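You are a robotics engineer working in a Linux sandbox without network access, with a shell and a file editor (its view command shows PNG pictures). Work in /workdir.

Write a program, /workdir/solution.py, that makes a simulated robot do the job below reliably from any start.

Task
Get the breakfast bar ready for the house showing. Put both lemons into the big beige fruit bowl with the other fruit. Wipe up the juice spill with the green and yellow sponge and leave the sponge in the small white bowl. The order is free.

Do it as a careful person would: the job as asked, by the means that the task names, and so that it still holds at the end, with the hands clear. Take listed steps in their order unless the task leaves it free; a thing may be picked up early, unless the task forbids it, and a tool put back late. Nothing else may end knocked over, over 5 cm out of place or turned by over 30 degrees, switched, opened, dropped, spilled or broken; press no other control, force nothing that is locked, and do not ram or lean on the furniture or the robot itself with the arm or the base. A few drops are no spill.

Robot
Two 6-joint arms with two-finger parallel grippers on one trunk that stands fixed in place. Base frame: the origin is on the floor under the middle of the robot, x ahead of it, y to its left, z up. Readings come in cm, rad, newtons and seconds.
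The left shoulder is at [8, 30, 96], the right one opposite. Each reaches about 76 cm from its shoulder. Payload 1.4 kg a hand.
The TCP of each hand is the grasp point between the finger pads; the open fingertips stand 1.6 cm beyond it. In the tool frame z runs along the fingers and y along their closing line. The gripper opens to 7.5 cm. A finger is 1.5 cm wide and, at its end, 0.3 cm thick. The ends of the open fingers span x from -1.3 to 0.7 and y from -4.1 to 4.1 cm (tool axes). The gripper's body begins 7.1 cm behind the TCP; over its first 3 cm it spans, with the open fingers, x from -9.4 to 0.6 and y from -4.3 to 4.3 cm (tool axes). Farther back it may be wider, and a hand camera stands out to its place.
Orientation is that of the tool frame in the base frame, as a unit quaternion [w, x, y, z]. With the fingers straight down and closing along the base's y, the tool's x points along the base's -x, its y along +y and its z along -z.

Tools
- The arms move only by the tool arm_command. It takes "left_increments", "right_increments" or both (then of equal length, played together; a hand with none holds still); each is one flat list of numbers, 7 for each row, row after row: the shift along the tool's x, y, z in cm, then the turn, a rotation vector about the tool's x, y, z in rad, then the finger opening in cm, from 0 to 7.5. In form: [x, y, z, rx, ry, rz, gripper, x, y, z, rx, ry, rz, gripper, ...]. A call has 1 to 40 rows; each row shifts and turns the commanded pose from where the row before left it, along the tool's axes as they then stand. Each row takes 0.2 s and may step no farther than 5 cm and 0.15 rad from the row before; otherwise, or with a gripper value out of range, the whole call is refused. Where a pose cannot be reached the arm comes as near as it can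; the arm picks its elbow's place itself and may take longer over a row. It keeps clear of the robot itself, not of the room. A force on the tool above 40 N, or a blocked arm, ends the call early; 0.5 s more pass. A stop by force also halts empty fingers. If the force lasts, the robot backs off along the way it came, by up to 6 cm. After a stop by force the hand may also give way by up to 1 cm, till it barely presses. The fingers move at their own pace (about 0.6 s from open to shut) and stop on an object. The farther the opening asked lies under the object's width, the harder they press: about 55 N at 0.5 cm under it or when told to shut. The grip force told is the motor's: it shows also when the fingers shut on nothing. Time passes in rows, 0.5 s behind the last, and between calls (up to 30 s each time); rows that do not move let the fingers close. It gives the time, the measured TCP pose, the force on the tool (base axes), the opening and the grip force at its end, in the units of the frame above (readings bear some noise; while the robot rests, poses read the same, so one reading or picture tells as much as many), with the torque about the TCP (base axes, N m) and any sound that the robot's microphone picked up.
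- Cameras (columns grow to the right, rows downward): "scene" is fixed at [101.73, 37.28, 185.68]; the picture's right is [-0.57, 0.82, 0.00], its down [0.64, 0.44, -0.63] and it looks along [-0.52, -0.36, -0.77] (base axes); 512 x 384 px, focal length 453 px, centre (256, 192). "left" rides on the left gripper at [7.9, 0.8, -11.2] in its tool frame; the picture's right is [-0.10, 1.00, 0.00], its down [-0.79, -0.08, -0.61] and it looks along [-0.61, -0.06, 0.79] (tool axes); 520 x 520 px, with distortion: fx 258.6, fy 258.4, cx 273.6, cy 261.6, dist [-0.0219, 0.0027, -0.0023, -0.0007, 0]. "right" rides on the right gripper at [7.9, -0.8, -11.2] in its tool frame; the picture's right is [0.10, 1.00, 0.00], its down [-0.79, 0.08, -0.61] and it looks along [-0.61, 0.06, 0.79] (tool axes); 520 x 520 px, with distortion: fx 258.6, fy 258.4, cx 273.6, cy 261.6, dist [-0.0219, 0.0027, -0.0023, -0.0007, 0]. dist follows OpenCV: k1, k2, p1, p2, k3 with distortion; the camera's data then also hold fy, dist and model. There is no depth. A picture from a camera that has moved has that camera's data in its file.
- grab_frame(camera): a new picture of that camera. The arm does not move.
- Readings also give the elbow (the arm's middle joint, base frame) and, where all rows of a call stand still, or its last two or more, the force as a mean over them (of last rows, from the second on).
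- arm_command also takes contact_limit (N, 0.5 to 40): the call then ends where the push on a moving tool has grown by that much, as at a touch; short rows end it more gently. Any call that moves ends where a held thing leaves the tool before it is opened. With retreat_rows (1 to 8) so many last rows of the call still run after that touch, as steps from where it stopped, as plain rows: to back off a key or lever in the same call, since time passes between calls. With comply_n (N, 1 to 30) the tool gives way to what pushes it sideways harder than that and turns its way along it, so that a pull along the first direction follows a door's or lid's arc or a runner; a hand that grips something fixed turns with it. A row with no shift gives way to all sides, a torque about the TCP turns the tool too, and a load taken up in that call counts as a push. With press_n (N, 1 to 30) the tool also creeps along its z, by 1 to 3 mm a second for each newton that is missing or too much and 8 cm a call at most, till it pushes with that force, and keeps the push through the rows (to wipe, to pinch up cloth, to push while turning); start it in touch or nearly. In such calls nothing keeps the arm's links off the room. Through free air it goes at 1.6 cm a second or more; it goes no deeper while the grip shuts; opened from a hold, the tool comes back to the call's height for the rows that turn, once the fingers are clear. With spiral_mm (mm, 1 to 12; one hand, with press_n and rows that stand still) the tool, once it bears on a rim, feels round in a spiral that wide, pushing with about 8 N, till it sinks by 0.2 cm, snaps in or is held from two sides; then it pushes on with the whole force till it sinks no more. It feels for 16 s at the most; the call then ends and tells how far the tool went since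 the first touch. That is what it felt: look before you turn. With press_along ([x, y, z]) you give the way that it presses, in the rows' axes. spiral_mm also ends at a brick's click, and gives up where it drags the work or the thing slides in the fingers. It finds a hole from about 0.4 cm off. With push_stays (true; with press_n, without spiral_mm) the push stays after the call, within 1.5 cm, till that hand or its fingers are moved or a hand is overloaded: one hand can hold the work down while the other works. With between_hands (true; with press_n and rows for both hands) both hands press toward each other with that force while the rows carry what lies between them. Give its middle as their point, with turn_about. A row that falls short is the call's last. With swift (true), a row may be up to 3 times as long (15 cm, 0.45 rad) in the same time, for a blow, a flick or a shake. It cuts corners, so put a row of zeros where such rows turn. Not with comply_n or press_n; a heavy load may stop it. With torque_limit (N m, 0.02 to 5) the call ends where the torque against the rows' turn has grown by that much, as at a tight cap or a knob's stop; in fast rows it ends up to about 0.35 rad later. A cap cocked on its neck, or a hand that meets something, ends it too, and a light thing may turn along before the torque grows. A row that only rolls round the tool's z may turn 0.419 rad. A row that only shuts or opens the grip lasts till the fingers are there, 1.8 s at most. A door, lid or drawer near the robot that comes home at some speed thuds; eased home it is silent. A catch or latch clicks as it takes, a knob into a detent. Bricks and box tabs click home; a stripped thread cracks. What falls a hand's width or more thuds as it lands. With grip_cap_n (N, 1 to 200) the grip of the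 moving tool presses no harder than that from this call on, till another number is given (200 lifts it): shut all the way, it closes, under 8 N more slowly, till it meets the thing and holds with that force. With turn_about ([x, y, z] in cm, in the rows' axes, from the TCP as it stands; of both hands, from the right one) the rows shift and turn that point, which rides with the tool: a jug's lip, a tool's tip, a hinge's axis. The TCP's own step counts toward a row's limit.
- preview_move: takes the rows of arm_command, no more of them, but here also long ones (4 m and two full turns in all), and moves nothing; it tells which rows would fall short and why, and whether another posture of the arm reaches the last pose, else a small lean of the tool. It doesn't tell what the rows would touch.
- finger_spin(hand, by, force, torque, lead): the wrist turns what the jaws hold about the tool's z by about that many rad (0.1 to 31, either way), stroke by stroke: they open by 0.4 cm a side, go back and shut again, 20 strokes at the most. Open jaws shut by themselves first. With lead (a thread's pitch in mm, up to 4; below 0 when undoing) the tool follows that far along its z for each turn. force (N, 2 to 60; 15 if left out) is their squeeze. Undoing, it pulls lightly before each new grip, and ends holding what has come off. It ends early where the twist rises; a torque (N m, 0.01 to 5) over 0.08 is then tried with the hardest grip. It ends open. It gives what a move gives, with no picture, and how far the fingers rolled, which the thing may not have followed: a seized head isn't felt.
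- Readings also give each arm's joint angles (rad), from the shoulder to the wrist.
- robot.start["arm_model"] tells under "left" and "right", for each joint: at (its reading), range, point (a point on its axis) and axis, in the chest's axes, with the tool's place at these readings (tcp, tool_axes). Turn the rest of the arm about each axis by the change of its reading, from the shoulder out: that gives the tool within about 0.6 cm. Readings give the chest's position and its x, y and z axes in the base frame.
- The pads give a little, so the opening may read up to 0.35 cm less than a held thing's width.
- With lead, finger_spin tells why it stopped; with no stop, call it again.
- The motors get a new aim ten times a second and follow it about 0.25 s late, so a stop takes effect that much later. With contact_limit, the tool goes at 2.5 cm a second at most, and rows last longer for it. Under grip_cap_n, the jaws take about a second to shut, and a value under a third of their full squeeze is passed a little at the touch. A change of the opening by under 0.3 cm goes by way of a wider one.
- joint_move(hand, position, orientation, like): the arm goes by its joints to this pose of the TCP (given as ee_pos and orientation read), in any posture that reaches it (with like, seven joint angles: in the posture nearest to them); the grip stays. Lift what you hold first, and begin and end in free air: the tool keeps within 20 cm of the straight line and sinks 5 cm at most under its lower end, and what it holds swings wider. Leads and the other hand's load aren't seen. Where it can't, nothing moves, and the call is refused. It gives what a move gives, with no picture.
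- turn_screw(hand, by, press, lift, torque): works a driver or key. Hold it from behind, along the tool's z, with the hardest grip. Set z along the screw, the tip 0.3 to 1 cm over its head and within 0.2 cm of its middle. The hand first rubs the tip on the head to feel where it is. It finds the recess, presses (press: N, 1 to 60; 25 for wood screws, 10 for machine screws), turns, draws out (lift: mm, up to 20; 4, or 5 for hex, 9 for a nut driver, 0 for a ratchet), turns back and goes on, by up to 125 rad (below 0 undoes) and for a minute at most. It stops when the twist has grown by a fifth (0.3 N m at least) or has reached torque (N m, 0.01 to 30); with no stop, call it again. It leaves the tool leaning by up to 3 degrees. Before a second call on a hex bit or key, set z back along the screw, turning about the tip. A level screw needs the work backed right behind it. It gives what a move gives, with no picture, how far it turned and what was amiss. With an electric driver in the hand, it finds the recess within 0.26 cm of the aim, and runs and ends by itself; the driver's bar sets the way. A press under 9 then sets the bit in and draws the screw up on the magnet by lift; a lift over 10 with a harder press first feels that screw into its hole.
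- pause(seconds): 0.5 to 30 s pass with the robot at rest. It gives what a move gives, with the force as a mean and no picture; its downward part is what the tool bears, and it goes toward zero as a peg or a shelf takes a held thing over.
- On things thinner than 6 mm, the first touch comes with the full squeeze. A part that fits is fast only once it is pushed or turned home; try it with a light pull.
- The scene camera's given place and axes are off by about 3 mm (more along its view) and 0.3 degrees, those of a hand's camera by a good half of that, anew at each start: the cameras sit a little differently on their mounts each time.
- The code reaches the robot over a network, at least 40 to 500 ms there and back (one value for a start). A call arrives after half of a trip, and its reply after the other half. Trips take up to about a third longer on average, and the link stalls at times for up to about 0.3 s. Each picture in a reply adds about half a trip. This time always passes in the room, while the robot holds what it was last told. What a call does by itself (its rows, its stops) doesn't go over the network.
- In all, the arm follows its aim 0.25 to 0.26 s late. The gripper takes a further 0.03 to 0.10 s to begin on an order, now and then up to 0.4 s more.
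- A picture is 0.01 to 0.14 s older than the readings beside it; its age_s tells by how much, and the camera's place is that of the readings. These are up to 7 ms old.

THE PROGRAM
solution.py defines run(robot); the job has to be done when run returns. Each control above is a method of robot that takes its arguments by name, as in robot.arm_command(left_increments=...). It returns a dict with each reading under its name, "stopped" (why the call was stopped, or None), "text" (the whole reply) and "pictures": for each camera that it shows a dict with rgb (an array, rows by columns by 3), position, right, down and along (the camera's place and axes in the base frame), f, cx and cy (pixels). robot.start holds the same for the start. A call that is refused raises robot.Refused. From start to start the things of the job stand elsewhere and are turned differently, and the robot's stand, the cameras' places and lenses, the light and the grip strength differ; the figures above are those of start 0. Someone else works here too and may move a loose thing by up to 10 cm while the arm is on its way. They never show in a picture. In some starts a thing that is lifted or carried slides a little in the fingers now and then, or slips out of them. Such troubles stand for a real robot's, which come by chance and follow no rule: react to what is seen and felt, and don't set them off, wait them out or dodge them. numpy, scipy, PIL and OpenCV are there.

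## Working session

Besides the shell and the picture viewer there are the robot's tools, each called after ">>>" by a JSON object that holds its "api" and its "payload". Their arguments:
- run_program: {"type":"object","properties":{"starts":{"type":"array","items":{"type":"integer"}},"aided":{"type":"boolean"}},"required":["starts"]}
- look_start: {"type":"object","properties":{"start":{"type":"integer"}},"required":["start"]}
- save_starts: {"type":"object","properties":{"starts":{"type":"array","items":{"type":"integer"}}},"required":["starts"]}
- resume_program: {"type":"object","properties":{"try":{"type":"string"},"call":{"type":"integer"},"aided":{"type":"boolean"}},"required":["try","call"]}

Start 0 reads:
t: 0.0
left_ee_pos: [30.5, 29.93, 88.77]
left_orientation: [0.0, 0.002, 1.0, -0.003]
left_ft_force: [-0.5, -0.1, 0.1]
left_wrist_torque: [-0.01, -0.01, -0.02]
left_opening: 7.5
left_grasp_force: 0.1
left_joint angles: [0.0, 0.133, 0.0, 2.058, 0.949, 1.566, -0.003]
left_elbow: [11.5, 30.01, 122.2]
right_ee_pos: [30.56, -30.26, 88.38]
right_orientation: [0.0, 0.001, 1.0, -0.003]
right_ft_force: [1.4, -0.4, -0.5]
right_wrist_torque: [0.01, -0.01, 0.01]
right_opening: 7.5
right_grasp_force: 0.1
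right_joint angles: [-0.005, 0.14, 0.0, 2.066, 0.935, 1.578, -0.003]
right_elbow: [11.67, -30.0, 122.11]
chest position: [-0.0, 0.01, 96.0]
chest axes: [[1.0, 0.0, 0.0], [0.0, 1.0, 0.0], [0.0, 0.0, 1.0]]
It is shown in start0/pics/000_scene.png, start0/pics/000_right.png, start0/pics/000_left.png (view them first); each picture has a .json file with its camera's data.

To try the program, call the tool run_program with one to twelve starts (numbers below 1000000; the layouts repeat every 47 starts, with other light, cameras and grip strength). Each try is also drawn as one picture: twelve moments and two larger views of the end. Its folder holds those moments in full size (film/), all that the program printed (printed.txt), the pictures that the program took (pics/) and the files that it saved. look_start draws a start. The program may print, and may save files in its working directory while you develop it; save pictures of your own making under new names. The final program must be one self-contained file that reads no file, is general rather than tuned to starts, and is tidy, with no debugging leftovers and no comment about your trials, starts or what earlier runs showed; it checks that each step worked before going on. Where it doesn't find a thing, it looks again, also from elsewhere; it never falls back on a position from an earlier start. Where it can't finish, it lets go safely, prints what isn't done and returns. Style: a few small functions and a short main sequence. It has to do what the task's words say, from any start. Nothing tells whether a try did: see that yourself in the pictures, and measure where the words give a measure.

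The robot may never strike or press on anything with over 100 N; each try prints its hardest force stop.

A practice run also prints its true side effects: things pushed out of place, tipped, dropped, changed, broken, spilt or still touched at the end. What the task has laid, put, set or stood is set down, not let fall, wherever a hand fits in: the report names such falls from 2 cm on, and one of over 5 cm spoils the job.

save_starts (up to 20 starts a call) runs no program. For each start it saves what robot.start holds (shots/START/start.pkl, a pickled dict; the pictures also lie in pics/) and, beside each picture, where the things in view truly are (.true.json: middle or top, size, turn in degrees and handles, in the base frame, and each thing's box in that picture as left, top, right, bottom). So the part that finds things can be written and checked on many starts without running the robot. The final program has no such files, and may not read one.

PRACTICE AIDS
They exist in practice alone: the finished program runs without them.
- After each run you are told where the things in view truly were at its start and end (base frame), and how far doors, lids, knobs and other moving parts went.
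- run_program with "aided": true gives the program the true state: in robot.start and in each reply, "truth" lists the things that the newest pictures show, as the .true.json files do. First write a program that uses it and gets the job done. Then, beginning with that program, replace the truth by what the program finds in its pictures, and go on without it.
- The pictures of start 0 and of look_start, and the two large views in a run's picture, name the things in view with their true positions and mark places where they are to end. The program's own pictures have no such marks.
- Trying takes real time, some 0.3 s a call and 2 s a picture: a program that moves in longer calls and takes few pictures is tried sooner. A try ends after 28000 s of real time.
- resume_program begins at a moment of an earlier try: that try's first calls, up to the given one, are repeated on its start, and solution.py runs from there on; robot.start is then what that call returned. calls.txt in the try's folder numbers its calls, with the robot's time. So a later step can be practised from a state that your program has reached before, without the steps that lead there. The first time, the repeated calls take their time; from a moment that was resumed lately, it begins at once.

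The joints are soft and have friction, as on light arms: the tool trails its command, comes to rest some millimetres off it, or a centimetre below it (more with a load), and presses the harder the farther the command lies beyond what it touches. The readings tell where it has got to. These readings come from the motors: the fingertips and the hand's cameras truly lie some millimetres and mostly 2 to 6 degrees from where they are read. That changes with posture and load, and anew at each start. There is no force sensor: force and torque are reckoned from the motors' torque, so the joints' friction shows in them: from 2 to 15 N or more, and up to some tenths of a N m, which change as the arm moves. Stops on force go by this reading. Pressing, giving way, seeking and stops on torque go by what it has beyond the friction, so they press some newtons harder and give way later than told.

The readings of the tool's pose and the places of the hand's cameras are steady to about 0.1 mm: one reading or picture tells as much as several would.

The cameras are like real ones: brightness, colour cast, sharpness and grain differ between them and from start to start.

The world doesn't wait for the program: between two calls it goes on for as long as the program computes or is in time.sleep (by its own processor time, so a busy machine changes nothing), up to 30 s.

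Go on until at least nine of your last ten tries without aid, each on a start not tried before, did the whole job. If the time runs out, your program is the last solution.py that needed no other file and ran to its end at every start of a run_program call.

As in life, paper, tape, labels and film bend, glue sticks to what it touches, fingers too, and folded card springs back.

```bash
cd /workdir; ls -laR . | head -50; cat start0/pics/*.json; nproc; python -V
```

```text
.:
total 16
drwxr-xr-x  4 agent agent 4096 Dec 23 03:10 .
drwxr-xr-x 22 root  root  4096 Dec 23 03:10 ..
drwxr-xr-x  2 agent agent 4096 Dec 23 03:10 pics
drwxr-xr-x  3 agent agent 4096 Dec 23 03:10 start0

./pics:
total 8
drwxr-xr-x 2 agent agent 4096 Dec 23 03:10 .
drwxr-xr-x 4 agent agent 4096 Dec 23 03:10 ..

./start0:
total 12
drwxr-xr-x 3 agent agent 4096 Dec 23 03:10 .
drwxr-xr-x 4 agent agent 4096 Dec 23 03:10 ..
drwxr-xr-x 2 agent agent 4096 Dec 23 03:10 pics

./start0/pics:
total 916
drwxr-xr-x 2 agent agent   4096 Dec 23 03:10 .
drwxr-xr-x 3 agent agent   4096 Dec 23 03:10 ..
-rw-r--r-- 1 agent agent    276 Jan  1  1970 000_left.json
-rw-r--r-- 1 agent agent 281966 Jan  1  1970 000_left.png
-rw-r--r-- 1 agent agent    277 Jan  1  1970 000_right.json
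-rw-r--r-- 1 agent agent 288500 Jan  1  1970 000_right.png
-rw-r--r-- 1 agent agent    196 Jan  1  1970 000_scene.json
-rw-r--r-- 1 agent agent 340183 Jan  1  1970 000_scene.png
{"position": [22.6, 30.7, 100.09], "right": [0.1002, 0.9949, -0.0049], "down": [0.7877, -0.0763, 0.6114], "along": [0.6079, -0.0651, -0.7913], "f": 258.6, "cx": 273.6, "cy": 261.6, "fy": 258.4, "dist": [-0.0219, 0.0027, -0.0023, -0.0007, 0], "model": "radial", "age_s": 0.037}{"position": [22.75, -31.03, 99.49], "right": [-0.0964, 0.9953, -0.0063], "down": [0.7878, 0.0802, 0.6107], "along": [0.6083, 0.0539, -0.7918], "f": 258.6, "cx": 273.6, "cy": 261.6, "fy": 258.4, "dist": [-0.0219, 0.0027, -0.0023, -0.0007, 0], "model": "radial", "age_s": 0.053}{"position": [101.73, 37.28, 185.68], "right": [-0.5711, 0.8209, 0.0], "down": [0.635, 0.4418, -0.6337], "along": [-0.5202, -0.3619, -0.7736], "f": 453.2, "cx": 256.0, "cy": 192.0, "age_s": 0.106}2
Python 3.13.15
```

View /workdir/start0/pics/000_scene.png

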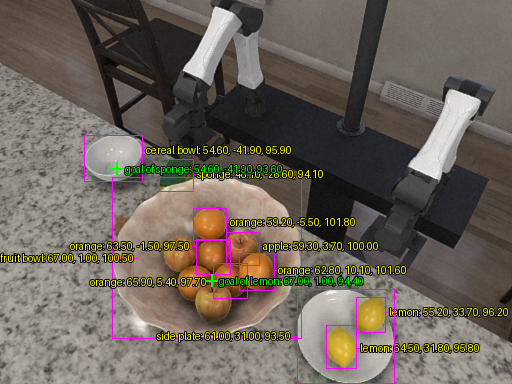

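View /workdir/start0/pics/000_right.png

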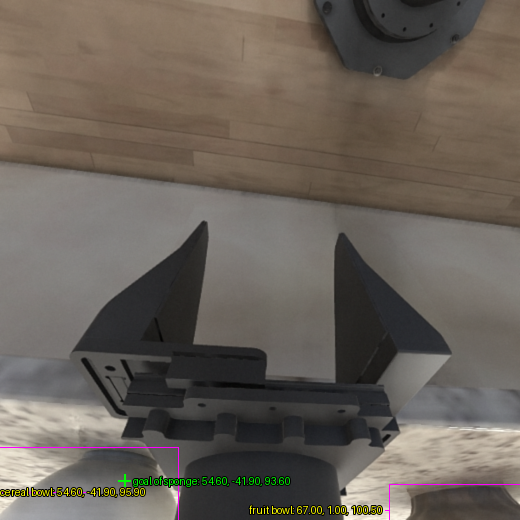

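View /workdir/start0/pics/000_left.png

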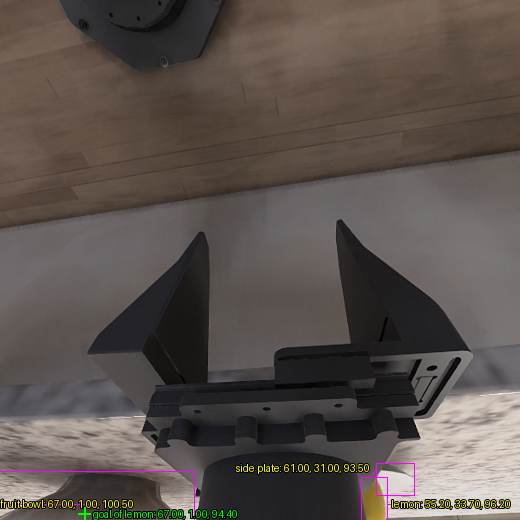

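>>> {"api": "save_starts", "payload": {"starts": [0,1,2,3,4,5,6,7,8,9,10,11,12,13,14,15,16,17,18,19]}}

```text
shots/0: start.pkl, pics/000_scene.true.json, pics/000_right.true.json, pics/000_left.true.json
shots/1: start.pkl, pics/000_scene.true.json, pics/000_right.true.json, pics/000_left.true.json
shots/2: start.pkl, pics/000_scene.true.json, pics/000_right.true.json, pics/000_left.true.json
shots/3: start.pkl, pics/000_scene.true.json, pics/000_right.true.json, pics/000_left.true.json
shots/4: start.pkl, pics/000_scene.true.json, pics/000_right.true.json, pics/000_left.true.json
shots/5: start.pkl, pics/000_scene.true.json, pics/000_right.true.json, pics/000_left.true.json
shots/6: start.pkl, pics/000_scene.true.json, pics/000_right.true.json, pics/000_left.true.json
shots/7: start.pkl, pics/000_scene.true.json, pics/000_right.true.json, pics/000_left.true.json
shots/8: start.pkl, pics/000_scene.true.json, pics/000_right.true.json, pics/000_left.true.json
shots/9: start.pkl, pics/000_scene.true.json, pics/000_right.true.json, pics/000_left.true.json
shots/10: start.pkl, pics/000_scene.true.json, pics/000_right.true.json, pics/000_left.true.json
shots/11: start.pkl, pics/000_scene.true.json, pics/000_right.true.json, pics/000_left.true.json
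shots/12: start.pkl, pics/000_scene.true.json, pics/000_right.true.json, pics/000_left.true.json
shots/13: start.pkl, pics/000_scene.true.json, pics/000_right.true.json, pics/000_left.true.json
shots/14: start.pkl, pics/000_scene.true.json, pics/000_right.true.json, pics/000_left.true.json
shots/15: start.pkl, pics/000_scene.true.json, pics/000_right.true.json, pics/000_left.true.json
shots/16: start.pkl, pics/000_scene.true.json, pics/000_right.true.json, pics/000_left.true.json
shots/17: start.pkl, pics/000_scene.true.json, pics/000_right.true.json, pics/000_left.true.json
shots/18: start.pkl, pics/000_scene.true.json, pics/000_right.true.json, pics/000_left.true.json
shots/19: start.pkl, pics/000_scene.true.json, pics/000_right.true.json, pics/000_left.true.json
```

```bash
cd /workdir; ls shots/0/pics; cat shots/0/pics/000_scene.true.json; echo; python -c "
import pickle,pprint
d=pickle.load(open('shots/0/start.pkl','rb'))
for k,v in d.items():
    if k=='pictures':
        for c,p in v.items(): print(c,{a:(b if a!='rgb' else (b.shape,b.dtype)) for a,b in p.items()})
    else: print(k,':',v)
"
python -c "
from PIL import Image
for j in range(0,20,6):
    W=Image.new('RGB',(512*3,384*2))
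    for i in range(6):
        if i+j<20: W.paste(Image.open(f'shots/{i+j}/pics/000_scene.png'),(512*(i%3),384*(i//3)))
    W.save(f'pics/m{j}.png')
"; pip list 2>/dev/null
```

```text
000_left.json
000_left.png
000_left.true.json
000_right.json
000_right.png
000_right.true.json
000_scene.json
000_scene.png
000_scene.true.json
{"time_s": 0.0, "things": [{"name": "lemon", "centre": [55.2, 33.7, 96.2], "size": [6.0, 6.0, 8.4], "yaw": 63.0, "tilt": 65, "foot_top_z": [90.5, 101.8], "box": [356, 297, 385, 332]}, {"name": "fruit bowl", "centre": [67.0, 1.0, 100.5], "size": [37.2, 36.3, 16.1], "yaw": 90.0, "tilt": 0, "foot_top_z": [92.5, 108.6], "box": [112, 177, 301, 338]}, {"name": "lemon", "centre": [64.5, 31.8, 95.8], "size": [6.0, 6.0, 8.4], "yaw": 140.0, "tilt": 96, "foot_top_z": [91.5, 100.2], "box": [326, 325, 356, 368]}, {"name": "sponge", "centre": [48.1, -26.6, 94.1], "corners": [[42.8, -25.6, 95.4], [45.2, -31.1, 92.8], [53.4, -27.6, 92.8], [51.0, -22.1, 94.2]], "top_z": 95.7, "box": [159, 159, 193, 191]}, {"name": "cereal bowl", "centre": [54.6, -41.9, 95.9], "size": [15.0, 14.8, 6.8], "yaw": -106.0, "tilt": 0, "foot_top_z": [92.5, 99.3], "box": [84, 135, 142, 181]}, {"name": "side plate", "centre": [61.0, 31.0, 93.5], "size": [20.0, 19.7, 2.0], "yaw": 90.0, "tilt": 0, "foot_top_z": [92.5, 94.5], "box": [297, 289, 394, 383]}, {"name": "orange", "centre": [59.2, -5.5, 101.8], "size": [7.6, 7.6, 7.2], "yaw": 22.0, "tilt": 21, "foot_top_z": [96.8, 106.8], "box": [193, 208, 226, 240]}, {"name": "orange", "centre": [62.8, 10.1, 101.6], "size": [7.6, 7.6, 7.2], "yaw": -53.0, "tilt": 34, "foot_top_z": [95.9, 107.3], "box": [239, 253, 274, 290]}, {"name": "apple", "centre": [59.3, 3.7, 100.0], "size": [7.4, 7.3, 6.8], "yaw": -152.0, "tilt": 8, "foot_top_z": [96.0, 104.1],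 "box": [226, 232, 259, 265]}, {"name": "orange", "centre": [65.9, 5.4, 97.7], "size": [7.6, 7.6, 7.2], "yaw": 90.0, "tilt": 8, "foot_top_z": [93.3, 102.0], "box": [213, 263, 247, 298]}, {"name": "orange", "centre": [63.5, -1.5, 97.5], "size": [7.6, 7.6, 7.2], "yaw": 132.0, "tilt": 11, "foot_top_z": [93.0, 102.0], "box": [196, 239, 230, 274]}]}
stopped : None
text : t: 0.0
left_ee_pos: [30.5, 29.93, 88.77]
left_orientation: [0.0, 0.002, 1.0, -0.003]
left_ft_force: [-0.5, -0.1, 0.1]
left_wrist_torque: [-0.01, -0.01, -0.02]
left_opening: 7.5
left_grasp_force: 0.1
left_joint angles: [0.0, 0.133, 0.0, 2.058, 0.949, 1.566, -0.003]
left_elbow: [11.5, 30.01, 122.2]
right_ee_pos: [30.56, -30.26, 88.38]
right_orientation: [0.0, 0.001, 1.0, -0.003]
right_ft_force: [1.4, -0.4, -0.5]
right_wrist_torque: [0.01, -0.01, 0.01]
right_opening: 7.5
right_grasp_force: 0.1
right_joint angles: [-0.005, 0.14, 0.0, 2.066, 0.935, 1.578, -0.003]
right_elbow: [11.67, -30.0, 122.11]
chest position: [-0.0, 0.01, 96.0]
chest axes: [[1.0, 0.0, 0.0], [0.0, 1.0, 0.0], [0.0, 0.0, 1.0]]
t : 0.0
left_ee_pos : [30.5, 29.93, 88.77]
left_orientation : [0.0, 0.002, 1.0, -0.003]
left_ft_force : [-0.5, -0.1, 0.1]
left_wrist_torque : [-0.01, -0.01, -0.02]
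left_opening : 7.5
left_grasp_force : 0.1
left_joint angles : [0.0, 0.133, 0.0, 2.058, 0.949, 1.566, -0.003]
left_elbow : [11.5, 30.01, 122.2]
right_ee_pos : [30.56, -30.26, 88.38]
right_orientation : [0.0, 0.001, 1.0, -0.003]
right_ft_force : [1.4, -0.4, -0.5]
right_wrist_torque : [0.01, -0.01, 0.01]
right_opening : 7.5
right_grasp_force : 0.1
right_joint angles : [-0.005, 0.14, 0.0, 2.066, 0.935, 1.578, -0.003]
right_elbow : [11.67, -30.0, 122.11]
chest position : [-0.0, 0.01, 96.0]
chest axes : [[1.0, 0.0, 0.0], [0.0, 1.0, 0.0], [0.0, 0.0, 1.0]]
scene {'position': array([101.73,  37.28, 185.68]), 'right': array([-0.5711,  0.8209,  0.    ]), 'down': array([ 0.635 ,  0.4418, -0.6337]), 'along': array([-0.5202, -0.3619, -0.7736]), 'f': 453.2, 'cx': 256.0, 'cy': 192.0, 'age_s': 0.106, 'rgb': ((384, 512, 3), dtype('uint8'))}
right {'position': array([ 22.75, -31.03,  99.49]), 'right': array([-0.0964,  0.9953, -0.0063]), 'down': array([0.7878, 0.0802, 0.6107]), 'along': array([ 0.6083,  0.0539, -0.7918]), 'f': 258.6, 'cx': 273.6, 'cy': 261.6, 'fy': 258.4, 'dist': array([-0.0219,  0.0027, -0.0023, -0.0007,  0.    ]), 'model': 'radial', 'age_s': 0.053, 'rgb': ((520, 520, 3), dtype('uint8'))}
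left {'position': array([ 22.6 ,  30.7 , 100.09]), 'right': array([ 0.1002,  0.9949, -0.0049]), 'down': array([ 0.7877, -0.0763,  0.6114]), 'along': array([ 0.6079, -0.0651, -0.7913]), 'f': 258.6, 'cx': 273.6, 'cy': 261.6, 'fy': 258.4, 'dist': array([-0.0219,  0.0027, -0.0023, -0.0007,  0.    ]), 'model': 'radial', 'age_s': 0.037, 'rgb': ((520, 520, 3), dtype('uint8'))}
arm_model : {'left': {'at': [-0.00035, 0.13299, 0.0, 2.05844, 0.95033, 1.56504, -0.00332], 'range': [[-2.58309, 3.01942], [-1.53589, 2.05949], [0.0, 0.0], [0.03491, 3.05433], [-1.53589, 1.53589], [0.03491, 3.10669], [-2.05949, 2.05949]], 'point': [[6.0, 30.0, -4.09], [8.0, 30.0, 0.0], [8.0, 30.0, 0.0], [11.5, 30.0, 26.17], [34.92, 30.01, 16.8], [38.87, 30.01, 9.4], [34.92, 29.99, 5.87]], 'axis': [[0.0, 0.0, -1.0], [-0.0003, 1.0, 0.0], [0.0, 0.0, 0.0], [-0.0003, 1.0, 0.0], [-0.0003, 1.0, 0.0], [1.0, 0.0003, -0.0002], [0.0002, 0.0058, 1.0]], 'slides': [False, False, False, False, False, False, False], 'tcp': [30.52, 29.93, -7.23], 'tool_axes': [[-1.0, 0.003, 0.0002], [0.003, 1.0, -0.0058], [-0.0002, -0.0058, -1.0]]}, 'right': {'at': [-0.00471, 0.13998, 0.0, 2.06647, 0.93532, 1.5783, -0.00297], 'range': [[-2.58309, 3.01942], [-1.53589, 2.05949], [0.0, 0.0], [0.03491, 3.05433], [-1.53589, 1.53589], [0.03491, 3.10669], [-2.05949, 2.05949]], 'point': [[6.0, -30.0, -4.09], [8.0, -30.01, 0.0], [8.0, -30.01, 0.0], [11.69, -30.02, 26.14], [34.96, -30.14, 16.42], [38.91, -30.16, 9.02], [34.96, -30.17, 5.49]], 'axis': [[0.0, 0.0, 1.0], [0.0048, 1.0, 0.0], [0.0, 0.0, 0.0], [0.0048, 1.0, 0.0], [0.0048, 1.0, 0.0], [-1.0, 0.0048, 0.0002], [-0.0002, -0.0074, -1.0]], 'slides': [False, False, False, False, False, False, False], 'tcp': [30.56, -30.25, -7.61], 'tool_axes': [[-1.0, 0.0018, 0.0002], [0.0018, 1.0, -0.0074], [-0.0002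, -0.0074, -1.0]]}}
```

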